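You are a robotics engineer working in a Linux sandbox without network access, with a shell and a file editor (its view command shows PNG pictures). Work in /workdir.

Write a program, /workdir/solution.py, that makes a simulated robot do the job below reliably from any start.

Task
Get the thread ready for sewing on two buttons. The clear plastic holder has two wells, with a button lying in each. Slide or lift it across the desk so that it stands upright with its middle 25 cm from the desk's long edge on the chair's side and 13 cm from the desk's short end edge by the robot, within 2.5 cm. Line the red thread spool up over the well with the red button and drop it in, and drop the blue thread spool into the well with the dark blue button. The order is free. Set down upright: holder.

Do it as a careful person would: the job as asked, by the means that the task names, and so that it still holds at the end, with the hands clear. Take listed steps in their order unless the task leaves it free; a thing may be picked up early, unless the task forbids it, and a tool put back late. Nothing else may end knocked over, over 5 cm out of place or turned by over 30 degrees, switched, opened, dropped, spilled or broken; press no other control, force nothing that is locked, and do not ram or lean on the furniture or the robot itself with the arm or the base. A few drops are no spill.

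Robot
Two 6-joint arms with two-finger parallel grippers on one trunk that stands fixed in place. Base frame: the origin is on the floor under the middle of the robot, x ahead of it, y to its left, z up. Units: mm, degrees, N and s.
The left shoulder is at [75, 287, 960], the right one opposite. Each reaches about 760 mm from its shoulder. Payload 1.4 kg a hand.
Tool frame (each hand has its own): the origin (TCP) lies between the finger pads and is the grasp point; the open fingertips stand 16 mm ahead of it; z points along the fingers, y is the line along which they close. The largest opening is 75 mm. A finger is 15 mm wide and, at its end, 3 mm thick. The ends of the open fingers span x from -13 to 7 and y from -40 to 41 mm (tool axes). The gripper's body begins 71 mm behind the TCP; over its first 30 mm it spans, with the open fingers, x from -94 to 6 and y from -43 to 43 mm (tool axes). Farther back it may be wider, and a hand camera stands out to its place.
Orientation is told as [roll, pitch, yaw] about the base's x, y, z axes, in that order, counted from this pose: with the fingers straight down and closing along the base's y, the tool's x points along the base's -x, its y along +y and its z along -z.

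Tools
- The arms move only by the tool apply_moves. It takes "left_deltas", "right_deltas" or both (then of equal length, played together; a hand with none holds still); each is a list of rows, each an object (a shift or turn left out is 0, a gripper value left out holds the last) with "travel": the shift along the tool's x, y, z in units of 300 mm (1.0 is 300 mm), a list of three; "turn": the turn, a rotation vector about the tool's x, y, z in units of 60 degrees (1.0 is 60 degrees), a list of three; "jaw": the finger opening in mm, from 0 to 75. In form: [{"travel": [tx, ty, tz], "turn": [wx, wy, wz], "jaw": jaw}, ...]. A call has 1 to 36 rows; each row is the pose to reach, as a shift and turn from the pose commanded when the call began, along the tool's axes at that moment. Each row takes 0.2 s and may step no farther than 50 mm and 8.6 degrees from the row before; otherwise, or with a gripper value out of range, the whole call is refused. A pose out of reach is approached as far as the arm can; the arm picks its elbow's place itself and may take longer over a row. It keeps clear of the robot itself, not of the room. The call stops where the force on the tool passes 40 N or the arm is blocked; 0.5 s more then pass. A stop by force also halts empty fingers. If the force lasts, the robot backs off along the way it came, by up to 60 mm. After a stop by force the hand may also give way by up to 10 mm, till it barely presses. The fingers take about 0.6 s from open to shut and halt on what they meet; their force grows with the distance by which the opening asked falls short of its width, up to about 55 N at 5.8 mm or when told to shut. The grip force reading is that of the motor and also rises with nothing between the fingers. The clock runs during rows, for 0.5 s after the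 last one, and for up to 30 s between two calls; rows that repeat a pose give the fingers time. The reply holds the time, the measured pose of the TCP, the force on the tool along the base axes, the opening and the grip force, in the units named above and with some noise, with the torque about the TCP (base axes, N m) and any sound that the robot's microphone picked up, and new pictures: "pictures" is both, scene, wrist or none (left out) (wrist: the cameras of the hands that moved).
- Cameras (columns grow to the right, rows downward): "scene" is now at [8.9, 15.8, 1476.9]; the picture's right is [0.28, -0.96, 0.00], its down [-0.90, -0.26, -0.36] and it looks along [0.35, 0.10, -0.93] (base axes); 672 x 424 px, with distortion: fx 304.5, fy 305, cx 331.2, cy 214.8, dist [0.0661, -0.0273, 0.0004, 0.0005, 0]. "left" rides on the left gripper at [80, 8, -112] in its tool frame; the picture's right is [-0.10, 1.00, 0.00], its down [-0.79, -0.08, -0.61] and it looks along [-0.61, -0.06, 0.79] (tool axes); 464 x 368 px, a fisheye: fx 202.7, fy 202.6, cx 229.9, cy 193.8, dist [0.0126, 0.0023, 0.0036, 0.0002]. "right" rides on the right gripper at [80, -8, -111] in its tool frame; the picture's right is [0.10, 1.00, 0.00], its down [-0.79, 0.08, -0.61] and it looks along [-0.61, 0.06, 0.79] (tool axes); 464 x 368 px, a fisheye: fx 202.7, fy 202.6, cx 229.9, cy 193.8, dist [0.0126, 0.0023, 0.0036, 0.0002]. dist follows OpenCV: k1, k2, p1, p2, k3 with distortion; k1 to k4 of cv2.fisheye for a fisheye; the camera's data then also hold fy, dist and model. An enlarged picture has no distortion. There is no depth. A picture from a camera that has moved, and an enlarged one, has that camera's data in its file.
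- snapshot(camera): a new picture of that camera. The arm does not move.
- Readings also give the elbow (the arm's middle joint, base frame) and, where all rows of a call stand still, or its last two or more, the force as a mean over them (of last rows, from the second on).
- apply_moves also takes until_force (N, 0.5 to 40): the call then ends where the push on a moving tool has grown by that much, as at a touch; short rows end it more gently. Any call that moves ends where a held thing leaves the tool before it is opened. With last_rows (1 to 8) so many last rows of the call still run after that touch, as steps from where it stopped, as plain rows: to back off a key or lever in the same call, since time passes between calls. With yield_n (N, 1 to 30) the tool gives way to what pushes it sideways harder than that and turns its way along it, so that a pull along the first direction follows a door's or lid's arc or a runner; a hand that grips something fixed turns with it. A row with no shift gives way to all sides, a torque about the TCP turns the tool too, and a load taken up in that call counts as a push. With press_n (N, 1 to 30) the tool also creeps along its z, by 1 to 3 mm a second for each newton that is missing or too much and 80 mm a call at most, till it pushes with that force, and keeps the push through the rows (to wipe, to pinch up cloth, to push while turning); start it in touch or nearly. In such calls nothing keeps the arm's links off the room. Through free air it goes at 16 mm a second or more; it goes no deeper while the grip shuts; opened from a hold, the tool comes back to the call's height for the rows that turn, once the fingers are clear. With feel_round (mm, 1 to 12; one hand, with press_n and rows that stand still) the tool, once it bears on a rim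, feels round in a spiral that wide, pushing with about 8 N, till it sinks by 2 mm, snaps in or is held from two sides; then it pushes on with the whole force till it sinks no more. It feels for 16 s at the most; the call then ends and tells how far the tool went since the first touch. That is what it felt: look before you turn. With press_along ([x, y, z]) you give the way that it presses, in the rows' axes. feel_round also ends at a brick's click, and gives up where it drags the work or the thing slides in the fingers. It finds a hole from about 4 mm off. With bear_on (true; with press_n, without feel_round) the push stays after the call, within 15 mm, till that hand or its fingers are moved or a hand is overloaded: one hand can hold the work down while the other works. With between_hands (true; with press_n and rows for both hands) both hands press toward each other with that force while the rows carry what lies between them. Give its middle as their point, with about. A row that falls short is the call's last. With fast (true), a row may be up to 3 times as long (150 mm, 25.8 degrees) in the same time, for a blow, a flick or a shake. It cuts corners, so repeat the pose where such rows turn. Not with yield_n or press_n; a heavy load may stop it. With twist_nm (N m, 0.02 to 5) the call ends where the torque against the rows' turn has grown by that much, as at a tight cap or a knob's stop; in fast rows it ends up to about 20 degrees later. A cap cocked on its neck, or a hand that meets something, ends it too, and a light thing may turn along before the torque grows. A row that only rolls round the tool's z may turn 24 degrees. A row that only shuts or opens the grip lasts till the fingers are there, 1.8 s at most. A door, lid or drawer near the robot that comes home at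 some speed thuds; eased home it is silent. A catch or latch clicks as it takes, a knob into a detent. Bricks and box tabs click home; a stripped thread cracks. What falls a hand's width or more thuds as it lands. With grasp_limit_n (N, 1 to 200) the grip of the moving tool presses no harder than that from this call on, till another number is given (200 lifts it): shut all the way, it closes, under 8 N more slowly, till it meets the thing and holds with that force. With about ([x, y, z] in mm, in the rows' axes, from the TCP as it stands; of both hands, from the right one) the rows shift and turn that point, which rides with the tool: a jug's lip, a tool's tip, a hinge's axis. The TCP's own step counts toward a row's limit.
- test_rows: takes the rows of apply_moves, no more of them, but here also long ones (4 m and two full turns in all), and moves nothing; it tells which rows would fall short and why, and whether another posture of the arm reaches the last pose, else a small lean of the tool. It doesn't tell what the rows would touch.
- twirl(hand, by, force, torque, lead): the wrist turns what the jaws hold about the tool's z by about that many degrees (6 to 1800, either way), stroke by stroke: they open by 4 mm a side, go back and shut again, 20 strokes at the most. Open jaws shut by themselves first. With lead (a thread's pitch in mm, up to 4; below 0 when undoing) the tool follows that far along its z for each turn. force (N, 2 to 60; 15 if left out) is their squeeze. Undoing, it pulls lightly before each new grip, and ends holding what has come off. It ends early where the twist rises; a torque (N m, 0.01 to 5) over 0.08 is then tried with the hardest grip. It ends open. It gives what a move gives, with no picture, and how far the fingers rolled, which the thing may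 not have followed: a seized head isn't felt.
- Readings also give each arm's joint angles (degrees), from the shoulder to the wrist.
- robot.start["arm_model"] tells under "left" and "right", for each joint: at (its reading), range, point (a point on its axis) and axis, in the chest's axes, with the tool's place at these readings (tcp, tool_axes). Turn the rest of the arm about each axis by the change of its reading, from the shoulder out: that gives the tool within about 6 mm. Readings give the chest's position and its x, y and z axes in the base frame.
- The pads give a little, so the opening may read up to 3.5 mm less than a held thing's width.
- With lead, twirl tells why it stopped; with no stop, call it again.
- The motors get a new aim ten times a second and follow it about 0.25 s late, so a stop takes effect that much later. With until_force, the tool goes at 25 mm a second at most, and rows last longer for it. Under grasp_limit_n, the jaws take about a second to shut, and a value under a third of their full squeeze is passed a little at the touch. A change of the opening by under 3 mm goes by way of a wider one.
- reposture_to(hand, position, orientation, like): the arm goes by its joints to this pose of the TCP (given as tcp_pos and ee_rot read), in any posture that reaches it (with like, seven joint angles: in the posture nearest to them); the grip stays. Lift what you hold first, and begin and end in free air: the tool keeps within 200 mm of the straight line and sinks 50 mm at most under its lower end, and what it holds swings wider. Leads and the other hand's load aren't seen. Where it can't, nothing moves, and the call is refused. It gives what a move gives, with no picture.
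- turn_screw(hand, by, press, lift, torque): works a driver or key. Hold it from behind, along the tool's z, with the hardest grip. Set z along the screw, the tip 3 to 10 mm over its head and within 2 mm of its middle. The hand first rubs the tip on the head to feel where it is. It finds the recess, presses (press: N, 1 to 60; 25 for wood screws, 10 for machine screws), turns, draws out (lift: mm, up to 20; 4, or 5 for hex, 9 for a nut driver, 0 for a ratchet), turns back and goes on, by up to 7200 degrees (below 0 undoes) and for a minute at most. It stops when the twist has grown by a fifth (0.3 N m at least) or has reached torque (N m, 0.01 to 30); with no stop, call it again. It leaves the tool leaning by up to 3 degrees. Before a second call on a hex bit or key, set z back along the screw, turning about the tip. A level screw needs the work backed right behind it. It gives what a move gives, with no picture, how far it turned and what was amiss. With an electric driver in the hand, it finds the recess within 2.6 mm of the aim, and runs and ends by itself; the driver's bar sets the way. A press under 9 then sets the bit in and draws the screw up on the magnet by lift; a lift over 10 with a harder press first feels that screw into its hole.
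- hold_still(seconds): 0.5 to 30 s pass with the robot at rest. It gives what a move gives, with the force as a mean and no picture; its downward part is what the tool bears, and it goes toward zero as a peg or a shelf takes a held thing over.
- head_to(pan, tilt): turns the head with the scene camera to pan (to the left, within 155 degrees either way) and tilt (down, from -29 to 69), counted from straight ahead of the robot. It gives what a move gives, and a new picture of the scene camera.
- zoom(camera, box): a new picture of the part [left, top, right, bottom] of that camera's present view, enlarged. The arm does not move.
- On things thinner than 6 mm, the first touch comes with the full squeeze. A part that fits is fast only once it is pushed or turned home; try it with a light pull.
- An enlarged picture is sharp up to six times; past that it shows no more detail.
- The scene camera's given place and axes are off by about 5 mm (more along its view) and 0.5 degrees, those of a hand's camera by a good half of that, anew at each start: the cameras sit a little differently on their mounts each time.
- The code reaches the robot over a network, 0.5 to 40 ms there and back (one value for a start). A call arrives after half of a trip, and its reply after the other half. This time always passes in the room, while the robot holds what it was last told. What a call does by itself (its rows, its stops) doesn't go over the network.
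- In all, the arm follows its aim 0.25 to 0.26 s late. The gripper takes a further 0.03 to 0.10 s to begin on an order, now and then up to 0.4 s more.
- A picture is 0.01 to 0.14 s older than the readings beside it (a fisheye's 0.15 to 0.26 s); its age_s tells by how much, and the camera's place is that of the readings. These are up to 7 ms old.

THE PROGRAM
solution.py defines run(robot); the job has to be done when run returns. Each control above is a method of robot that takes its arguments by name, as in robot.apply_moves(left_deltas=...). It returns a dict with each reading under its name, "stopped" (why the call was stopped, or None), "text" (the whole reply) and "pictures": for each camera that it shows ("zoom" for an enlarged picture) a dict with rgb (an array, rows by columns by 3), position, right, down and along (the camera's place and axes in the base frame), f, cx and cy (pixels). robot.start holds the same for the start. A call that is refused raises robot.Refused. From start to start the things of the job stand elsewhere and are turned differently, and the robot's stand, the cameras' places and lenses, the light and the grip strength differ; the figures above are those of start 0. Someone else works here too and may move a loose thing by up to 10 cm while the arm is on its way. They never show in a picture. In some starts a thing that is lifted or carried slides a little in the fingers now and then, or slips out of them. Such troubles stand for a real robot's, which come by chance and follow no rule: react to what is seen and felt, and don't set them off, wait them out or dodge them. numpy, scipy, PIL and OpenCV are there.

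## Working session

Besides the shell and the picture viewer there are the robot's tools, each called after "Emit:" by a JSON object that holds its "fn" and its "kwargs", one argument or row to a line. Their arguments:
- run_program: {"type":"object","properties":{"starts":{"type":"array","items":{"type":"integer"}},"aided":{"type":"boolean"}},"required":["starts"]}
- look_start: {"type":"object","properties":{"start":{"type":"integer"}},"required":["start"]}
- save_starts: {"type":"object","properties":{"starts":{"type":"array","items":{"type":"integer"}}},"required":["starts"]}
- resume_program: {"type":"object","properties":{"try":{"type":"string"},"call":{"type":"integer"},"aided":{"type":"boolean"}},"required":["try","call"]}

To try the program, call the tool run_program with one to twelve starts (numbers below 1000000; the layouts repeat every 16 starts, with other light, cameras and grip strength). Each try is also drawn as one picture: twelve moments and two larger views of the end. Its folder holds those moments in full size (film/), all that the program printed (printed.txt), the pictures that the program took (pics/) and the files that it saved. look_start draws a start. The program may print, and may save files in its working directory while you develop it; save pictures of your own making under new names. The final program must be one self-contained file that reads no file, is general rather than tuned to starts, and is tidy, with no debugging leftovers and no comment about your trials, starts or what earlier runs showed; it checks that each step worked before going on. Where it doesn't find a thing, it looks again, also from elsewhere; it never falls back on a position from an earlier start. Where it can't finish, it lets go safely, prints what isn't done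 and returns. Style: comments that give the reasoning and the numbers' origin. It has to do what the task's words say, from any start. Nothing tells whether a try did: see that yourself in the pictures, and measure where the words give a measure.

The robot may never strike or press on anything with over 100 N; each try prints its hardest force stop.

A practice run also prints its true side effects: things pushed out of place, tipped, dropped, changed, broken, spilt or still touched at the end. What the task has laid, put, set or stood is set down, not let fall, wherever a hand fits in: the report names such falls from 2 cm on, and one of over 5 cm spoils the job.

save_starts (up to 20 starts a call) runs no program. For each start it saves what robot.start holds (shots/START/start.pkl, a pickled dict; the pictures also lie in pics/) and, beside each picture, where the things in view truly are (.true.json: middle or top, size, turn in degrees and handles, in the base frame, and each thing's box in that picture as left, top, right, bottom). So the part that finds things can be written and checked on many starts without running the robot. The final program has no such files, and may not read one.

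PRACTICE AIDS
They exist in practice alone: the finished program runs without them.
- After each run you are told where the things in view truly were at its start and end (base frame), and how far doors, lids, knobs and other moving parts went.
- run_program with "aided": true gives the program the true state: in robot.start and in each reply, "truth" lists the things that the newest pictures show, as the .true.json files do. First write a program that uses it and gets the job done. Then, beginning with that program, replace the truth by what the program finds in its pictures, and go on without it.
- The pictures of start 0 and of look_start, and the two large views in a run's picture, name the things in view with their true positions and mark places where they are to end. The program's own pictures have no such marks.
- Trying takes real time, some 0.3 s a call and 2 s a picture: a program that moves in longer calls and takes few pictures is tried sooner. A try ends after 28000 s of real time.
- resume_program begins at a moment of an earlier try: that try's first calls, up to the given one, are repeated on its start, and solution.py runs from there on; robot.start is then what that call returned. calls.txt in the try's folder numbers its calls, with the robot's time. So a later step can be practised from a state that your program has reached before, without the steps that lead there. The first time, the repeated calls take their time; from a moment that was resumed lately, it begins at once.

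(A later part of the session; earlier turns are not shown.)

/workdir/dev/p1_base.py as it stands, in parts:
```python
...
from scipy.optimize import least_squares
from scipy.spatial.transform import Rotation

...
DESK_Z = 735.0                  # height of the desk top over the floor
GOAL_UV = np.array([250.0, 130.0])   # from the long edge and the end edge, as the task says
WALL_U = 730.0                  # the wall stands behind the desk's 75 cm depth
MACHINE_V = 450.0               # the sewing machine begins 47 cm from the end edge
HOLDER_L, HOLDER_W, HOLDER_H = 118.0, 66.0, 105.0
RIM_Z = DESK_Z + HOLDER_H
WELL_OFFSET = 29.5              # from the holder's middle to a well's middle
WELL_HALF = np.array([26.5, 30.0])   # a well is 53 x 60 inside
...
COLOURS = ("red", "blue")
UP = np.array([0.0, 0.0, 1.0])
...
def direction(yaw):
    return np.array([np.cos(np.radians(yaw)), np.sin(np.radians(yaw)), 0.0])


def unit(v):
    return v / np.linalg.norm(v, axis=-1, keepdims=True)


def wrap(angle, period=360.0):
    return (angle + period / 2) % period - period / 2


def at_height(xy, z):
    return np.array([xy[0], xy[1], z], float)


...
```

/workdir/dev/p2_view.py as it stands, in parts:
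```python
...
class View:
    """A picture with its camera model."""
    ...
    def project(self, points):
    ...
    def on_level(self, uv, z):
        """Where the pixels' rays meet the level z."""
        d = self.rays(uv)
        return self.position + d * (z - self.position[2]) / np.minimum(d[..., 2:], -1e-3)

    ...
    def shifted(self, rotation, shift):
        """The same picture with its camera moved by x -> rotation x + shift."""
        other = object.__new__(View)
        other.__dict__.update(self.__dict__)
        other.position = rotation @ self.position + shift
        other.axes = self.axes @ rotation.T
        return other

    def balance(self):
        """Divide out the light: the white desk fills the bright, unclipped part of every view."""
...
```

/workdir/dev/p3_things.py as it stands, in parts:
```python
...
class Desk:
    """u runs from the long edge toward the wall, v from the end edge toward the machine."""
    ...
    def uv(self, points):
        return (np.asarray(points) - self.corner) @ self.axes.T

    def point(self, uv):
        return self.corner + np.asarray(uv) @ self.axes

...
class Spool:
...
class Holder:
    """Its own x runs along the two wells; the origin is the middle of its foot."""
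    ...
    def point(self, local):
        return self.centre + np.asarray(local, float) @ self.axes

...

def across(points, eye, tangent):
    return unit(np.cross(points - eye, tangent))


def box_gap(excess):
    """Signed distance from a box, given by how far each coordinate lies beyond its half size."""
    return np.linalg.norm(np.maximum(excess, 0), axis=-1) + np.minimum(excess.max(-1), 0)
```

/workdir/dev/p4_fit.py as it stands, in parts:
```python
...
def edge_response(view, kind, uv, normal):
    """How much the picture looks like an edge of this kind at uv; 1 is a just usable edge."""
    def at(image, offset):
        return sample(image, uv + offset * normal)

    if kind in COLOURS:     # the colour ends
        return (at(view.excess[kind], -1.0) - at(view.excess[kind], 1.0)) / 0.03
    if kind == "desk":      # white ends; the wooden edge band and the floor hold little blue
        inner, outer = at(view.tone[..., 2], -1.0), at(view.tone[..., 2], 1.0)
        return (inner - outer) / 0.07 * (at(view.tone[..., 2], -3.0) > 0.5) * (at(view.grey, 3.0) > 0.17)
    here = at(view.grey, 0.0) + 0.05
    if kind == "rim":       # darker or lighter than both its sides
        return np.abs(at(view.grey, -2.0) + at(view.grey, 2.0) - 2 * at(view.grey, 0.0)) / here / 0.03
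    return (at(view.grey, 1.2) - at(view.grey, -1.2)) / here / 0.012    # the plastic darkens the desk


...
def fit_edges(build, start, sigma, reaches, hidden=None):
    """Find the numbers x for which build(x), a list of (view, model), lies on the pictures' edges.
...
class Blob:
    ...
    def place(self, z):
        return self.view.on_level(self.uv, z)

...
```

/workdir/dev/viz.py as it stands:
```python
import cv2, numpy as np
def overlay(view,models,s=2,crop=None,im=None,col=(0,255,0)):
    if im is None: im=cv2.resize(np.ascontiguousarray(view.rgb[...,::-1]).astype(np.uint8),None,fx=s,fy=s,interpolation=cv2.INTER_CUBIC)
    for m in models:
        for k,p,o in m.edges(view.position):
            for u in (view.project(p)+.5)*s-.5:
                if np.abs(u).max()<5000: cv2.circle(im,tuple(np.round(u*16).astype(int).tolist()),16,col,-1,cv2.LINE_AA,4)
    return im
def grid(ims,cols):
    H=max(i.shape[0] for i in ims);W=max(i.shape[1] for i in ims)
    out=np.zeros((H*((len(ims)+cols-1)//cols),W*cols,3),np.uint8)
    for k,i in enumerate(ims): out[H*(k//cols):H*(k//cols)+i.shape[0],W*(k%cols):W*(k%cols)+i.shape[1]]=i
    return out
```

View /workdir/pics/a.png

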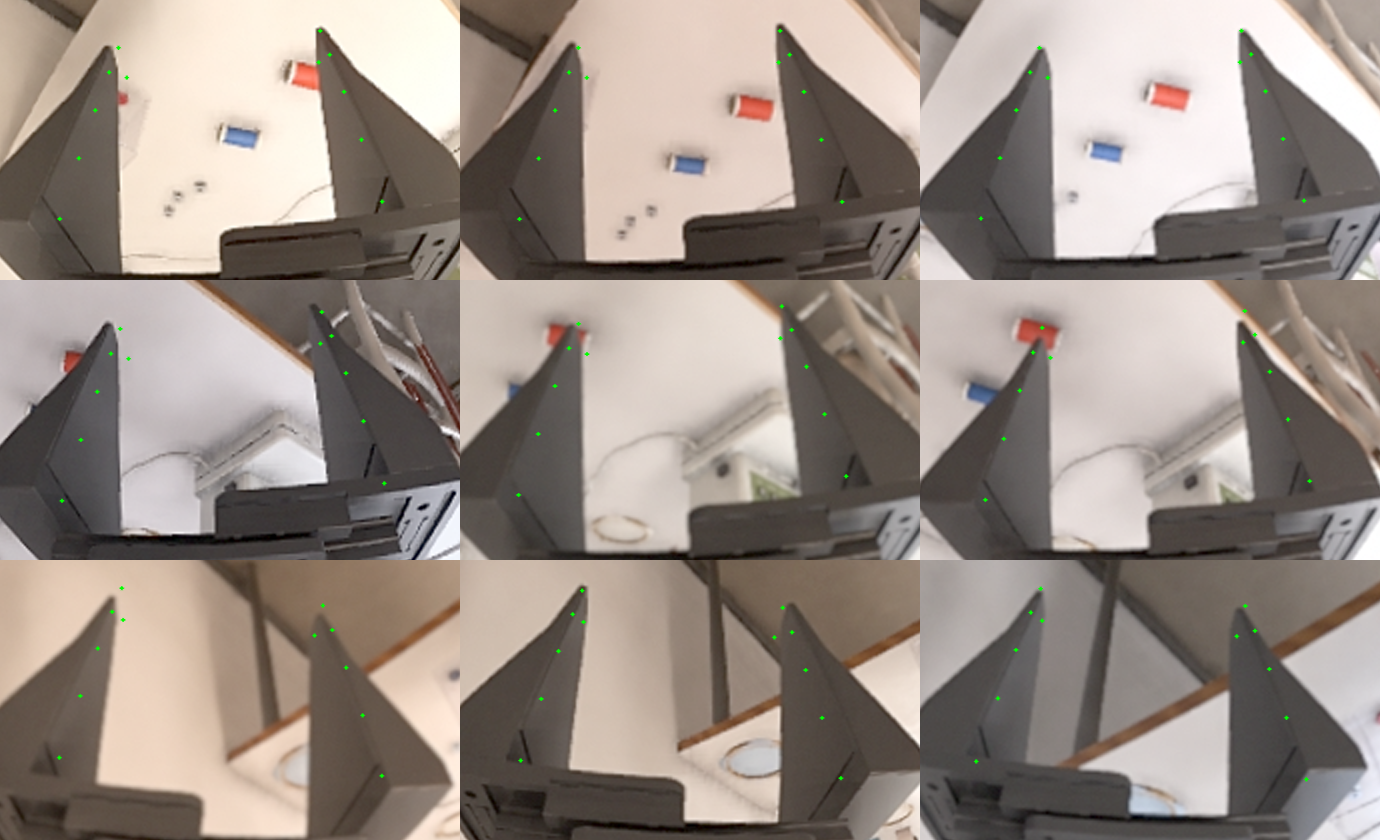

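Emit:
{"fn": "save_starts", "kwargs": {
  "starts": [16,17,18,19,20,21,22,23,24,25,26,27,28,29,30,31]
}}

```text
shots/16: start.pkl, pics/000_scene.true.json, pics/000_right.true.json, pics/000_left.true.json
shots/17: start.pkl, pics/000_scene.true.json, pics/000_right.true.json, pics/000_left.true.json
shots/18: start.pkl, pics/000_scene.true.json, pics/000_right.true.json, pics/000_left.true.json
shots/19: start.pkl, pics/000_scene.true.json, pics/000_right.true.json, pics/000_left.true.json
shots/20: start.pkl, pics/000_scene.true.json, pics/000_right.true.json, pics/000_left.true.json
shots/21: start.pkl, pics/000_scene.true.json, pics/000_right.true.json, pics/000_left.true.json
shots/22: start.pkl, pics/000_scene.true.json, pics/000_right.true.json, pics/000_left.true.json
shots/23: start.pkl, pics/000_scene.true.json, pics/000_right.true.json, pics/000_left.true.json
shots/24: start.pkl, pics/000_scene.true.json, pics/000_right.true.json, pics/000_left.true.json
shots/25: start.pkl, pics/000_scene.true.json, pics/000_right.true.json, pics/000_left.true.json
shots/26: start.pkl, pics/000_scene.true.json, pics/000_right.true.json, pics/000_left.true.json
shots/27: start.pkl, pics/000_scene.true.json, pics/000_right.true.json, pics/000_left.true.json
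shots/28: start.pkl, pics/000_scene.true.json, pics/000_right.true.json, pics/000_left.true.json
shots/29: start.pkl, pics/000_scene.true.json, pics/000_right.true.json, pics/000_left.true.json
shots/30: start.pkl, pics/000_scene.true.json, pics/000_right.true.json, pics/000_left.true.json
shots/31: start.pkl, pics/000_scene.true.json, pics/000_right.true.json, pics/000_left.true.json
```

```bash
cd /workdir/dev; python3 - <<'E'
s=open('p3_things.py').read()
s=s.replace('''def across(points''','''class Fingers:
    """The two fingers' outline as their own camera sees it, in the tool frame.

    The tables hold x, the distance out from the pad, and z, read off the hand cameras' pictures."""
    INNER = np.array([(6, 0, 16), (-8, 0, 16), (-16, 0, 0), (-30, 0, -20), (-46, 0, -40)], float)
    OUTER = np.array([(6, 2, 16), (6, 4, 6), (6, 6, -4), (6, 11, -20), (6, 18, -40)], float)

    def __init__(self, opening):
        self.opening = opening

    def line(self, table, side):
        return (table + [0, self.opening / 2, 0]) * [1, side, 1]

    def edges(self, eye):
        found, t = [], np.linspace(0.15, 0.85, 4)[:, None]
        for side in (-1, 1):
            for table, outward in ((self.INNER, -side), (self.OUTER, side)):
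                corners = self.line(table, side)
                for a, b in zip(corners, corners[1:]):
                    found.append(("finger", a + t * (b - a), a + t * (b - a) + [0, outward, 0]))
            tip = self.line(np.linspace(self.INNER[0], self.OUTER[0], 4), side)
            found.append(("finger", tip, tip + UP))
        return found


def across(points''')
open('p3_things.py','w').write(s)
s=open('p4_fit.py').read()
s=s.replace('''    here = at(view.grey, 0.0) + 0.05
''','''    if kind == "finger":    # black ends
        return (at(view.grey, 1.0) - at(view.grey, -1.0)) / 0.08 * (at(view.grey, -1.5) < 0.55)
    here = at(view.grey, 0.0) + 0.05
''')
open('p4_fit.py','w').write(s)
E
cat > t8.py <<'E'
from p4_fit import *
from viz import *
import pickle
np.set_printoptions(precision=1,suppress=True,linewidth=200)
R0=np.diag([-1.,1,-1])
def tool(r,a):
    return np.array(r[a+'_tcp_pos']),Rotation.from_euler('xyz',r[a+'_ee_rot'],degrees=True).as_matrix()@R0
V=[]
for i in range(32):
    s=pickle.load(open(f'../shots/{i}/start.pkl','rb'))
    for a in ('left','right'):
        p,R=tool(s,a); V.append((View(s['pictures'][a]).balance().shifted(R.T,-R.T@p),s[a+'_width']))
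X=np.zeros((len(V),3));I=np.eye(3)
for it in range(5):
    Q=[]
    for k,(v,w) in enumerate(V):
        X[k],sd,sup=fit_edges(lambda x:[(v.shifted(I,x),Fingers(w))],X[k],[3,3,3],(9,6,3) if it<2 else (4,3)); Q.append(sup[0][0])
    Q=np.array(Q); good=Q>=np.median(Q) if it<2 else Q>.75
    m=X[good].mean(0); print('mean',m,'sd',X[good].std(0),good.sum(),np.median(Q),sd); X-=m
    def shape(y):
        f=[]
        inner=Fingers.INNER.copy(); outer=Fingers.OUTER.copy()
        inner[:,0]+=y[:5]; outer[:,1]+=y[5:10]; outer[0,0]+=y[0]
        return inner,outer
    def build(y):
        out=[];a,b=shape(y)
        for k in np.nonzero(good)[0]:
            f=Fingers(V[k][1]); f.INNER,f.OUTER=a,b; out.append((V[k][0].shifted(I,X[k]),f))
        return out
    y,sd,sup=fit_edges(build,np.zeros(10),[3]*10,(5,3)); Fingers.INNER,Fingers.OUTER=shape(y)
print(Fingers.INNER.tolist(),Fingers.OUTER.tolist(),Q)
cv2.imwrite('../pics/a.png',grid([overlay(V[k][0].shifted(I,X[k]),[Fingers(V[k][1])],2)[300:580,240:700] for k in (0,1,8,9,20,21)],3))
E
python3 t8.py
```

```text
mean [-0.3  0.7 -0.4] sd [2.2 1.6 2.2] 35 0.8888888888888888 [0.4 0.2 0.9]
mean [-0.   0.6 -0.6] sd [2.4 1.6 2.2] 39 0.8888888888888888 [0.4 0.2 0.9]
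mean [ 0.3  1.  -0.1] sd [2.5 1.8 2.4] 62 0.9027777777777778 [0.4 0.2 0.8]
mean [ 0.4  1.  -0.9] sd [2.4 1.8 2.3] 61 0.8888888888888888 [0.4 0.2 0.9]
mean [ 0.3  1.  -1. ] sd [2.4 1.8 2.2] 60 0.8888888888888888 [0.4 0.2 0.9]
[[6.040464977549022, 0.0, 16.0], [-0.705118550300246, 0.0, 16.0], [-14.9892214533517, 0.0, 0.0], [-28.87776201899836, 0.0, -20.0], [-42.73889004903565, 0.0, -40.0]] [[6.040464977549022, 1.8769935636350499, 16.0], [6.0, 4.212807186198664, 6.0], [6.0, 5.398164350745382, -4.0], [6.0, 11.79446399948703, -20.0], [6.0, 19.560537298495753, -40.0]] [0.9 0.8 1.  0.8 1.  0.9 0.9 0.9 1.  0.8 0.9 0.9 0.8 0.9 1.  0.8 0.7 0.9 1.  0.9 0.9 0.9 1.  0.9 1.  0.8 0.9 0.8 0.9 0.8 1.  0.9 0.9 0.9 1.  0.9 1.  0.7 0.9 0.9 1.  0.8 1.  0.8 0.9 0.9 0.8 0.8 0.9
 0.9 0.9 0.8 0.9 0.9 1.  0.8 0.9 0.7 0.9 0.8 1.  0.7 1.  0.9]
```

View /workdir/pics/a.png

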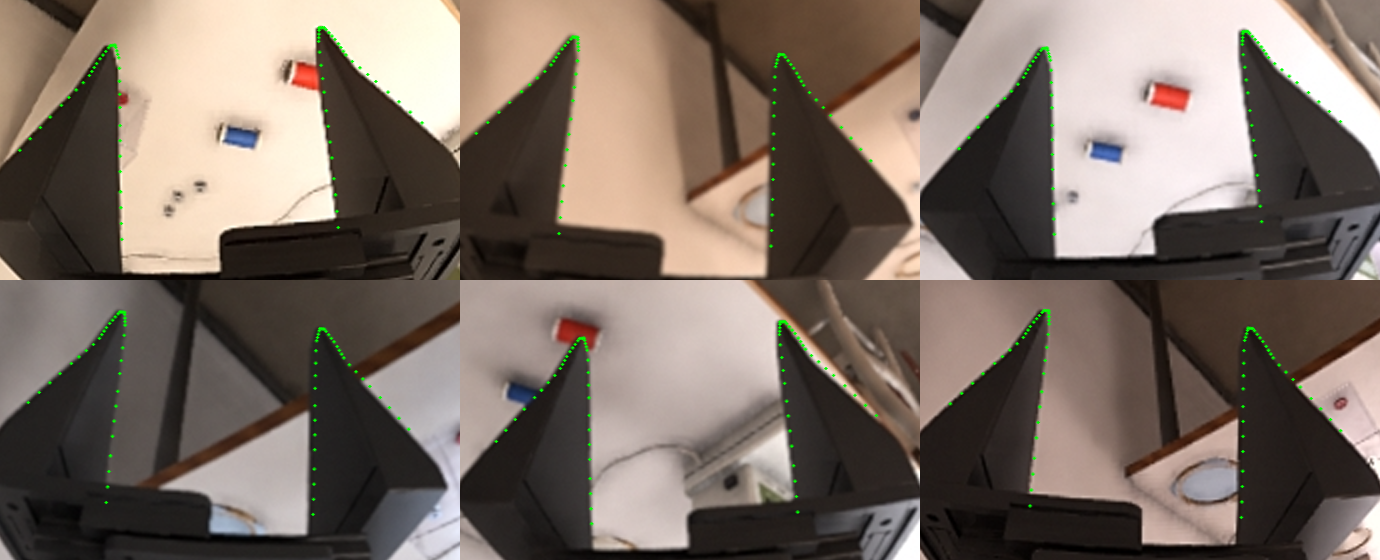

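```bash
cd /workdir/dev; df -h /workdir | tail -1; python3 - <<'E'
s=open('p3_things.py').read()
a=s.index('class Fingers'); b=s.index('def across')
s=s[:a]+'''class Fingers:
    """The two fingers' outline as their own camera sees it, in the tool frame.

    The tables hold x, the distance out from the pad, and z, read off the hand cameras' pictures."""
    INNER = np.array([(6, 0, 16), (-1, 0, 16), (-15, 0, 0), (-29, 0, -20), (-43, 0, -40)], float)
    OUTER = {-1: np.array([(6, 2, 16), (6, 4, 6), (6, 6, -4), (6, 12, -20), (6, 20, -40)], float),
             1: np.array([(6, 2, 16), (6, 4, 6), (6, 6, -4), (6, 12, -20), (6, 20, -40)], float)}

    def __init__(self, opening):
        self.opening = opening

    def line(self, table, side):
        return (np.asarray(table, float) + [0, self.opening / 2, 0]) * [1, side, 1]

    def edges(self, eye):
        found, t = [], np.linspace(0.15, 0.85, 4)[:, None]
        for side in (-1, 1):
            for table, outward in ((self.INNER, -side), (self.OUTER[side], side)):
                corners = self.line(table, side)
                for a, b in zip(corners, corners[1:]):
                    found.append(("finger", a + t * (b - a), a + t * (b - a) + [0, outward, 0]))
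            tip = self.line(np.linspace(self.INNER[0], self.OUTER[side][0], 4), side)
            found.append(("finger", tip, tip + UP))
        return found

    def cover(self, view):
        """The part of the picture that the fingers and the gripper's body hide."""
        mask = np.zeros(view.rgb.shape[:2], np.uint8)
        shapes = [self.line([*self.OUTER[side][::-1], *self.INNER, (-70, 0, -70), (6, 28, -62)], side)
                  for side in (-1, 1)]
        shapes.append([(6, y, -55) for y in range(-70, 71, 20)] + [(6, 70, -170), (6, -70, -170)])
        for shape in shapes:
            cv2.fillPoly(mask, [np.round(view.project(shape)).astype(np.int32)], 1)
        return cv2.dilate(mask, np.ones((5, 5), np.uint8)).astype(np.float32)


'''+s[b:]
open('p3_things.py','w').write(s)
s=open('t8.py').read()
s=s.replace('''outer=Fingers.OUTER.copy()
        inner[:,0]+=y[:5]; outer[:,1]+=y[5:10]; outer[0,0]+=y[0]''','''outer={k:v.copy() for k,v in Fingers.OUTER.items()}
        inner[1:,0]+=y[1:5]; outer[-1][:,1]+=y[5:10]; outer[1][:,1]+=y[10:]''').replace('np.zeros(10),[3]*10','np.zeros(15),[3]*15').replace('print(Fingers.INNER.tolist(),Fingers.OUTER.tolist(),Q)','print(Fingers.INNER.T,Fingers.OUTER[-1].T[1],Fingers.OUTER[1].T[1],Q.min())')
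open('t8.py','w').write(s)
E
python3 t8.py
python3 - <<'E'
from p4_fit import *
import pickle
np.set_printoptions(precision=0,suppress=True)
# robot plate corners seen in two starts
for i,pts in ((10,[(122,275),(510,257),(551,377),(103,405)]),(11,[(152,287),(515,287),(561,415)]),(15,[(105,260),(545,260),(586,402),(72,404)])):
    v=View(pickle.load(open(f'../shots/{i}/start.pkl','rb'))['pictures']['scene'])
    print(i,v.on_level(np.array(pts,float),895).tolist() and v.on_level(np.array(pts,float),895).round().tolist())
E
```

```text
/dev/vda        252G  1.5G   80G   2% /
mean [ 0.4  0.6 -1.4] sd [2.4 1.7 2. ] 37 0.8888888888888888 [0.4 0.2 0.9]
mean [-0.2  0.5 -0.6] sd [2.2 1.7 2.1] 32 0.8958333333333333 [0.4 0.2 0.9]
mean [ 0.7  0.6 -1. ] sd [2.4 1.9 2.1] 55 0.8888888888888888 [0.4 0.2 1. ]
mean [ 0.3  0.5 -0.9] sd [2.4 1.9 2.1] 52 0.8402777777777778 [0.5 0.2 1. ]
mean [ 0.3  0.3 -1. ] sd [2.3 1.7 2.2] 41 0.8055555555555556 [0.5 0.2 1. ]
[[  6.   -0.8 -14.7 -29.2 -42.2]
 [  0.    0.    0.    0.    0. ]
 [ 16.   16.    0.  -20.  -40. ]] [ 4.   5.8  7.1 12.3 21. ] [ 1.7  3.7  5.  10.3 19.2] 0.5277777777777778
10 [[168.0, 433.0, 895.0], [161.0, -404.0, 895.0], [-63.0, -401.0, 895.0], [-62.0, 404.0, 895.0]]
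11 [[159.0, 394.0, 895.0], [148.0, -408.0, 895.0], [-76.0, -410.0, 895.0]]
15 [[151.0, 413.0, 895.0], [147.0, -392.0, 895.0], [-77.0, -397.0, 895.0], [-76.0, 404.0, 895.0]]
```

```bash
cd /workdir/dev; sed -i 's/; X-=m$//' t8.py; sed -i 's/range(5):/range(4):/' t8.py; python3 t8.py
```

```text
mean [ 0.4  0.6 -1.4] sd [2.4 1.7 2. ] 37 0.8888888888888888 [0.4 0.2 0.9]
mean [ 0.3  0.6 -1. ] sd [2.5 1.8 2.1] 37 0.8888888888888888 [0.4 0.2 0.9]
mean [ 0.3  1.  -0.4] sd [2.5 1.8 2.4] 62 0.8888888888888888 [0.4 0.2 0.9]
mean [ 0.2  1.  -0.2] sd [2.5 1.8 2.4] 62 0.8888888888888888 [0.4 0.2 0.9]
[[  6.   -4.3 -18.1 -30.6 -44.8]
 [  0.    0.    0.    0.    0. ]
 [ 16.   16.    0.  -20.  -40. ]] [ 3.   4.8  6.2 11.2 19.9] [ 2.7  4.7  6.1 11.3 20.2] 0.7083333333333334
```

```bash
cd /workdir/dev; python3 - <<'E'
s=open('p3_things.py').read()
a=s.index('    INNER = np.array'); b=s.index('    def __init__(self, opening)')
s=s[:a]+'''    INNER = np.array([(6, 0, 16), (-4.3, 0, 16), (-18.1, 0, 0), (-30.6, 0, -20), (-44.8, 0, -40)])
    OUTER = np.array([(6, 2.8, 16), (6, 4.7, 6), (6, 6.1, -4), (6, 11.2, -20), (6, 20, -40)])

'''+s[b:]
s=s.replace('self.OUTER[side]','self.OUTER')
open('p3_things.py','w').write(s)
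E
cat > p5_plan.py <<'E'
from p4_fit import *
#--8<--
# ---------------------------------------------------------------- the arm's geometry
TOOL_DOWN = np.diag([-1.0, 1.0, -1.0])      # fingers straight down, closing along y
JOINTS = [0, 1, 3, 4, 5, 6]                 # the third entry of the readings is no joint


def hand_axes(heading, tilt=0.0, roll=0.0):
    """The hand's axes. The camera looks toward the heading; a positive tilt points the fingers
    that way too and lowers the camera; roll leans the hand about the heading."""
    angles = np.stack(np.broadcast_arrays(-np.asarray(tilt, float), roll, heading), -1)
    return Rotation.from_euler("yxz", angles, degrees=True).as_matrix() @ TOOL_DOWN


def spin(axis, radians):
    """Rotation matrices about one axis."""
    return Rotation.from_rotvec(np.outer(np.nan_to_num(radians), axis)).as_matrix()


def apply(matrices, vectors):
    return np.einsum("...ij,...j->...i", matrices, vectors)


def angle_about(axis, a, b):
    return np.arctan2(np.cross(a, b) @ axis, np.sum(a * b, -1) - (a @ axis) * (b @ axis))


class Kinematics:
    """A turning base, three parallel joints and two wrist joints whose axes meet."""

    def __init__(self, start, side):
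        model = start["arm_model"][side]
        chest, origin = np.array(start["chest axes"]).T, np.array(start["chest position"])
        self.at, self.range = np.array(model["at"])[JOINTS], np.array(model["range"])[JOINTS]
        self.points = np.array(model["point"])[JOINTS] @ chest.T + origin
        self.axes = unit(np.array(model["axis"])[JOINTS] @ chest.T)
        self.tcp = chest @ model["tcp"] + origin
        self.tool = Rotation.from_matrix(chest @ np.array(model["tool_axes"]).T).as_matrix()
        self.wrist = self.points[5] + self.axes[5] * ((self.points[4] - self.points[5]) @ self.axes[5])

    def forward(self, q):
        """TCP places, tool axes and joint places for rows of joint angles."""
        rotation, shift, joints = np.eye(3), np.zeros((len(q), 3)), []
        for i in range(6):
            joints.append(apply(rotation, self.points[i]) + shift)
            step = spin(self.axes[i], np.radians(q[:, i] - self.at[i]))
            shift = shift + apply(rotation, self.points[i] - apply(step, self.points[i]))
            rotation = rotation @ step
        return apply(rotation, self.tcp) + shift, rotation @ self.tool, np.stack(joints, 1)

    def inverse(self, places, axes):
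        """Joint angles with the elbow up, and the slack: the smaller of the degrees left to a
        joint's limit and half the mm left to full stretch. It is negative out of reach."""
        base, shoulder, elbow, fourth = self.points[:4]
        up, n, fifth, sixth = self.axes[[0, 1, 4, 5]]
        total = axes @ self.tool.T
        wrist = places + apply(total, self.wrist - self.tcp)
        t1 = angle_about(up, self.wrist - base, wrist - base)
        wrist, total = apply(spin(up, -t1), wrist - base) + base, spin(up, -t1) @ total
        last = apply(total, sixth)
        pitch = angle_about(n, fifth, np.cross(n, last) * np.sign(np.cross(n, sixth) @ fifth))
        rest = spin(n, -pitch) @ total
        t5 = angle_about(fifth, sixth, apply(rest, sixth))
        t6 = angle_about(sixth, fifth, apply(spin(fifth, -t5) @ rest, fifth))
        span = wrist + apply(spin(n, pitch), fourth - self.wrist) - shoulder
        upper, fore, length = elbow - shoulder, fourth - elbow, np.linalg.norm(span, axis=-1)
        a, b = np.linalg.norm(upper), np.linalg.norm(fore)
        bend = np.arccos(np.clip((length ** 2 - a * a - b * b) / (2 * a * b), -1, 1))
        t3 = bend - angle_about(n, upper, fore)
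        t2 = angle_about(n, upper + apply(spin(n, t3), fore), span)
        middle = self.range.mean(1)
        q = middle + wrap(self.at + np.degrees(np.stack([t1, t2, t3, pitch - t2 - t3, t5, t6], -1)) - middle)
        to_limit = np.minimum(q - self.range[:, 0], self.range[:, 1] - q).min(1)
        return q, np.minimum(to_limit, (a + b - length) / 2)


def finger_points(opening):
    """Points along the edges of both fingers, in the tool frame; the first eight are the tips."""
    rows = [(16, -4.5, 3), (8, -12, 4.5), (0, -18, 5.5), (-10, -25, 8), (-20, -31, 11), (-32, -39, 16), (-46, -55, 21)]
    return np.array([(x, side * (opening / 2 + out), z) for z, back, thick in rows
                     for side in (-1, 1) for x in (6.5, back) for out in (0, thick)], float)


# The rest of the hand as balls (x, y, z, radius): gripper body, motor, camera stalk, camera, wrist.
HAND_BALLS = np.array(
    [(x, y, z, 6) for x in (-88, -60, -30, 0) for y in (-46, -22, 0, 22, 46) for z in (-68, -95)]
    + [(-44, 0, -115, 36), (-44, 0, -166, 46), (20, 0, -127, 10), (50, 0, -125, 10), (86, 0, -120, 24)], float)


def placed(places, axes, points):
    """Tool-frame points in the base frame, for rows of poses."""
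    return places[:, None] + np.einsum("nij,kj->nki", axes, points)


class World:
    """What is known of the desk and the things on it."""

    def __init__(self, desk):
        self.desk = desk
        self.holder = None
        self.buttons = {}       # colour -> Button
        self.well_side = {}     # colour -> -1 or 1 along the holder's x
        self.spools = {}        # colour -> Spool, for those on the desk
        self.loaded = {}        # colour -> Blob, for those seen in the holder
        self.clutter = np.zeros((0, 3))     # points on low things: bobbins, hoop, cord

    def well(self, colour):
        """The middle of a well's mouth."""
        return self.holder.point([self.well_side[colour] * WELL_OFFSET, 0, HOLDER_H])

    def goal(self):
        return self.desk.point(GOAL_UV)

    def room_gap(self, points):
        """Distance from the sewing machine (its top is at 1040), the wall and the robot's own deck."""
        u, v = np.moveaxis(self.desk.uv(points), -1, 0)
        machine = box_gap(np.stack([np.abs(u - 200) - 170, MACHINE_V + 10 - v, points[..., 2] - 1040], -1))
        deck = box_gap(np.abs(points - [40, 0, 885]) - [120, 410, 25])
        return np.minimum(np.minimum(machine, deck), WALL_U + 10 - u)

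    def gap(self, points, but=()):
        """Distance of points from everything above the desk top but the things named."""
        gaps = [self.room_gap(points)]
        gaps += [thing.gap(points) for thing in [self.holder, *self.spools.values()]
                 if thing is not None and thing not in but]
        low = points[..., 2] < DESK_Z + 30
        if len(self.clutter) and low.any():     # the tallest of these, a bobbin, is 12 mm high
            flat = np.full(low.shape, np.inf)
            flat[low] = np.hypot(cKDTree(self.clutter[:, :2]).query(points[low][:, :2])[0],
                                 np.maximum(points[low][:, 2] - DESK_Z - 12, 0))
            gaps.append(flat)
        return np.min(gaps, 0)

    def body_gap(self, places, axes, joints, but=()):
        """Least distance of the hand (without fingers), wrist and forearm from desk and things."""
        forearm = [joints[:, 3] + t * (joints[:, 2] - joints[:, 3]) for t in (0, 0.25, 0.5, 0.75)]
        centres = np.concatenate([placed(places, axes, HAND_BALLS[:, :3]), np.stack([joints[:, 4], *forearm], 1)], 1)
        radii = np.r_[HAND_BALLS[:, 3], 38, 45, 40, 40, 40]
        return (np.minimum(self.gap(centres, but), centres[..., 2] - DESK_Z) - radii).min(1)


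# ---------------------------------------------------------------- choosing grasps
def shortfall(value, wanted, scale):
    return (np.maximum(wanted - value, 0) / scale) ** 2


def choices(*options):
    return [g.ravel().astype(float) for g in np.meshgrid(*options, indexing="ij")]


def pose_cost(arm, world, places, axes, opening, finger_but=()):
    """Joint angles and a cost for nearness to limits and things; infinite where it doesn't fit."""
    q, slack = arm.solve(places, axes)
    cost = np.full(len(q), np.inf)
    ok = slack > 3
    if ok.any():
        body = world.body_gap(places[ok], axes[ok], arm.kinematics.forward(q[ok])[2])
        finger = world.gap(placed(places[ok], axes[ok], finger_points(opening)), finger_but).min(1)
        cost[ok] = np.where((body > 6) & (finger > 2), shortfall(slack[ok], 16, 5) + shortfall(body, 18, 6)
                            + shortfall(finger, 8, 3), np.inf)
    return q, cost


def travel_cost(q, q_from):
    return np.sum(((q - q_from) / [150, 150, 150, 150, 150, 200]) ** 2, -1)


class Grasp:
    def __init__(self, arm, cost, place, axes, back, opening):
        self.arm, self.cost, self.place, self.axes, self.opening = arm, cost, place, axes, opening
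        self.back = back    # the way along which the hand comes and leaves, as a unit vector from the place


PINCH_OPENING = 34.0    # each finger then goes down about the middle of its well's free width
PINCH_DEPTH = 36.0      # fingertips under the rim; the divider's top is 6 mm under it


def plan_pinch(arm, world, goal):
    """Pinch the divider from above, over the holder's middle, so that it hangs level. Where
    that is out of reach, pinch a long wall. The same hold must also reach the goal."""
    holder = world.holder
    quarter, tilt, well, wall = choices((0, 1, 2, 3), range(0, 56, 5), (-1, 1), (-1, 1))
    on_divider = quarter % 2 == 1
    heading = holder.yaw + 90 * quarter
    axes = hand_axes(heading, tilt)
    forward = np.array([direction(h) for h in heading])
    # Centre the fingers' shadow on the desk, as far as they go in, in the well.
    profile = np.vstack([np.linspace(a, b, 30) for a, b in zip(finger_points(0)[0:48], finger_points(0)[8:56])])
    points = placed(np.zeros((len(axes), 3)), axes, profile)
    depth = np.where(on_divider, PINCH_DEPTH, PINCH_DEPTH - 6) - np.maximum(tilt - 35, 0) * 0.4
    lowest = points[..., 2].min(1)
    ahead = np.where(points[..., 2] < (lowest + depth + 3)[:, None], np.sum(points * forward[:, None], -1), np.nan)
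    first, last = np.nanmin(ahead, 1), np.nanmax(ahead, 1)
    spot = np.where(on_divider[:, None], 0, np.c_[well * WELL_OFFSET, wall * (HOLDER_W / 2 - 1.5), 0 * well])
    places = holder.point(spot) - forward * ((first + last) / 2)[:, None] + np.outer(HOLDER_H - depth - lowest, UP)
    room = np.where(on_divider, WELL_HALF[1], WELL_HALF[0]) - (last - first) / 2
    q, cost = pose_cost(arm, world, places, axes, PINCH_OPENING, [holder])
    cost += shortfall(room, 12, 3) + 8 * ~on_divider + ((tilt - 20) / 25) ** 2 + travel_cost(q, arm.joints())
    for shift in (55 * UP, goal - holder.centre, goal - holder.centre + 45 * UP):
        slack = arm.solve(places + shift, axes)[1]
        cost += np.where(slack > 2, shortfall(slack, 10, 5), np.inf)
    i = np.argmin(cost)
    return Grasp(arm, cost[i], places[i], axes[i], UP, PINCH_OPENING)


SPOOL_OPENING = 52.0    # 11 mm to spare at either side of a spool
DROP_OPENING = 44.0
TIP_CLEARANCE = 2.5     # fingertips over the desk when they close on a lying spool


def plan_release(arm, world, colour, centre, down, q_from):
    """The best pose in which a held spool (its centre and its end that is to go first, in the
    tool frame) stands over its well with that end in the mouth and the fingers above the rim."""
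    heading, lean = choices(range(0, 360, 10), (0, 7, 14, 21, 28))
    upright = np.degrees(np.arctan2(down[0], down[2]))     # the tilt at which that end points down
    axes = hand_axes(heading, upright - np.sign(upright) * np.minimum(lean, abs(upright)))
    places = release_places(world, colour, axes, centre, down)
    q, cost = pose_cost(arm, world, places, axes, DROP_OPENING)
    slack = arm.solve(places + 45 * UP, axes)[1]
    cost += np.where(slack > 2, shortfall(slack, 10, 5), np.inf) + (lean / 9) ** 2 + travel_cost(q, q_from)
    i = np.argmin(cost)
    return Grasp(arm, cost[i], places[i], axes[i], UP, DROP_OPENING)


def release_places(world, colour, axes, centre, down):
    # A leaning spool is aimed by a point in its lower half, so that the whole of it falls clear.
    places = world.well(colour) - apply(axes, centre + 10 * down)
    points = placed(np.zeros_like(places), axes, finger_points(DROP_OPENING))
    places[:, 2] = RIM_Z + 6 - points[..., 2].min(1)
    return places


def lying_grasps(spool, heading, tilt, roll, opening, offset):
    """TCP places and axes for a lying spool, as low as the fingertips allow."""
    axes = hand_axes(heading, tilt, roll)
    back = unit(UP - axes[:, :, 1] * axes[:, 2:, 1])       # up, within the plane of the pads
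    places = spool.centre + np.array([direction(h) for h in heading]) * offset[:, None]
    lowest = placed(places, axes, finger_points(opening))[..., 2].min(1)
    raised = (DESK_Z + TIP_CLEARANCE - lowest) / back[:, 2]
    places = places + back * raised[:, None]
    # How far the fingertips reach past the spool's axis, that is past its widest place.
    wrap_round = -np.sum((placed(places, axes, finger_points(0)[:8]) - spool.centre) * back[:, None], -1).min(1)
    return places, axes, back, wrap_round


def plan_spool_grasp(arm, world, colour):
    """Grasp across the spool with the hand tilted along it, so that tilting the hand the other
    way stands the spool on end: 30 mm then go through a mouth of 53 x 60 with room to spare."""
    spool = world.spools[colour]
    if spool.standing:
        heading, tilt = choices(range(0, 360, 15), (20, 30, 40, 50))
        axes = hand_axes(heading, tilt)
        places = spool.centre + 16 * UP + 4 * axes[:, :, 0]
        back, down = np.tile(UP, (len(axes), 1)), -axes[:, 2]
        own_cost = ((tilt - 30) / 20) ** 2
    else:
        flip, skew, tilt, roll = choices((0, 180), (0, -8, 8, -16, 16), (-32, -24, -14, 14, 24, 32, 40),
                                         range(-20, 21, 4))
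        # The hand takes hold toward the end that will be on top, so that the other one sticks out.
        places, axes, back, wrap_round = lying_grasps(spool, spool.yaw + flip + skew, tilt, roll, SPOOL_OPENING,
                                                      np.where(tilt < 0, 4.0, -12.0))
        down = np.sign(tilt)[:, None] * np.c_[-np.cos(np.radians(tilt)), 0 * tilt, np.sin(np.radians(tilt))]
        own_cost = (np.where(wrap_round > 4, shortfall(wrap_round, 12, 3), np.inf) + (skew / 9) ** 2
                    + np.where(tilt < 0, ((tilt + 32) / 14) ** 2, 3 + ((tilt - 40) / 12) ** 2))
    q, cost = pose_cost(arm, world, places, axes, SPOOL_OPENING, [spool])
    cost += own_cost + travel_cost(q, arm.joints())
    fits = np.isfinite(cost)
    cost[fits] += pose_cost(arm, world, (places + 40 * back)[fits], axes[fits], SPOOL_OPENING, [spool])[1] / 3
    best, tried = Grasp(arm, np.inf, None, None, None, None), {}
    for i in np.argsort(cost)[:np.isfinite(cost).sum()]:
        if cost[i] < best.cost and tried.get(tilt[i], 0) < 2:
            tried[tilt[i]] = tried.get(tilt[i], 0) + 1
            centre = axes[i].T @ (spool.centre - places[i]) * [1, 0, 1]
            total = cost[i] + plan_release(arm, world, colour, centre, down[i], q[i]).cost
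            if total < best.cost:
                best = Grasp(arm, total, places[i], axes[i], back[i], SPOOL_OPENING)
    return best
E
sed -i 's/^from scipy.spatial.transform import Rotation/from scipy.spatial import cKDTree\nfrom scipy.spatial.transform import Rotation/' p1_base.py
cat > t9.py <<'E'
from p5_plan import *
import pickle,json,time
np.set_printoptions(precision=0,suppress=True,linewidth=200)
class A:
    def __init__(s,st,side): s.kinematics=Kinematics(st,side); s.side=side
    def solve(s,p,R): return s.kinematics.inverse(p,R)
    def joints(s): return np.array([-25,0,90,80,90,-25.])
def desc(g):
    if not np.isfinite(g.cost): return g.arm.side[0]+' --'
    a=Rotation.from_matrix(g.axes@TOOL_DOWN).as_euler('yxz',degrees=True); q,sl=g.arm.solve(g.place[None],g.axes[None])
    return f'{g.arm.side[0]} c{g.cost:.1f} h{a[2]:.0f} t{-a[0]:.0f} r{a[1]:.0f} s{sl[0]:.0f}'
def mkworld(i):
    T=json.load(open(f'../shots/{i}/pics/000_left.true.json'))['things']
    top=[t for t in T if t['name'].startswith('sewing desk')][0]['top']
    w=World(Desk(Desk(top,-45).point((-200,-251)),-45))
    w.holder=Holder(T[0]['centre'],-45); w.well_side={'red':-1,'blue':1}
    w.spools={c:Spool(c,at_height(w.desk.point((u,251)),750),direction(70)) for c,u in(('red',180),('blue',310))}
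    return w
st=pickle.load(open('../shots/0/start.pkl','rb')); arms=[A(st,'left'),A(st,'right')]
if __name__=='__main__':
  L=pickle.load(open('../runs/003_start0/log.pkl','rb'))
  for t,r in L[::9]:
    if 'left_tcp_pos' in r:
        q=np.array(r['left_joint angles'])[JOINTS][None]; p,R,_=arms[0].kinematics.forward(q); print(p[0]-r['left_tcp_pos'],np.abs(arms[0].solve(p,R)[0]-q).max().round(2))
  for i in range(16):
    w=mkworld(i); t=time.time()
    o=[desc(plan_pinch(a,w,w.goal())) for a in arms]
    w.holder=Holder(w.goal(),-45)
    if i in(0,2,3,6): o+=[c+' '+desc(plan_spool_grasp(a,w,c)) for c in COLOURS for a in arms]
    print(i,' | '.join(o),round(time.time()-t,1))
E
python3 t9.py
```

```text
[0. 0. 0.] 0.0
[-0.  1. -1.] 0.0
0 l c8.8 h-45 t25 r0 s17 | r c0.3 h45 t20 r0 s38 | red l c1.4 h70 t-32 r0 s34 | red r -- | blue l c3.6 h78 t-24 r-4 s13 | blue r c15.2 h62 t32 r-4 s5 0.6
1 l c15.3 h-45 t55 r0 s17 | r c0.6 h45 t30 r0 s16 0.1
2 l c8.7 h-45 t20 r0 s21 | r c0.4 h45 t25 r0 s55 | red l c2.1 h70 t-24 r-4 s16 | red r -- | blue l c12.4 h86 t-24 r-16 s11 | blue r -- 0.4
3 l c12.9 h-45 t50 r-0 s19 | r c0.2 h45 t20 r0 s44 | red l c1.5 h70 t-32 r0 s22 | red r -- | blue l c7.6 h86 t-32 r-8 s10 | blue r -- 0.4
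4 l c10.1 h-45 t40 r0 s18 | r c1.5 h45 t40 r0 s18 0.1
5 l -- | r c0.9 h45 t35 r0 s19 0.1
6 l -- | r c6.6 h45 t50 r0 s11 | red l c2.3 h70 t-24 r-4 s15 | red r -- | blue l c17.8 h86 t-32 r-16 s4 | blue r -- 0.4
7 l c13.3 h-45 t50 r-0 s13 | r c13.8 h45 t55 r0 s7 0.1
8 l -- | r c1.3 h45 t35 r0 s14 0.1
9 l c10.1 h-45 t40 r0 s17 | r c0.4 h45 t25 r0 s20 0.1
10 l c11.3 h-45 t45 r0 s16 | r c0.3 h45 t20 r0 s28 0.2
11 l c8.7 h-45 t20 r0 s30 | r c0.3 h45 t20 r0 s59 0.2
12 l c11.0 h-45 t40 r0 s13 | r c1.5 h45 t40 r0 s21 0.1
13 l -- | r c3.8 h45 t45 r0 s12 0.1
14 l c12.9 h-45 t50 r-0 s17 | r c0.9 h45 t35 r0 s20 0.1
15 l c0.5 h-135 t20 r0 s22 | r c0.4 h45 t20 r0 s63 0.2
```

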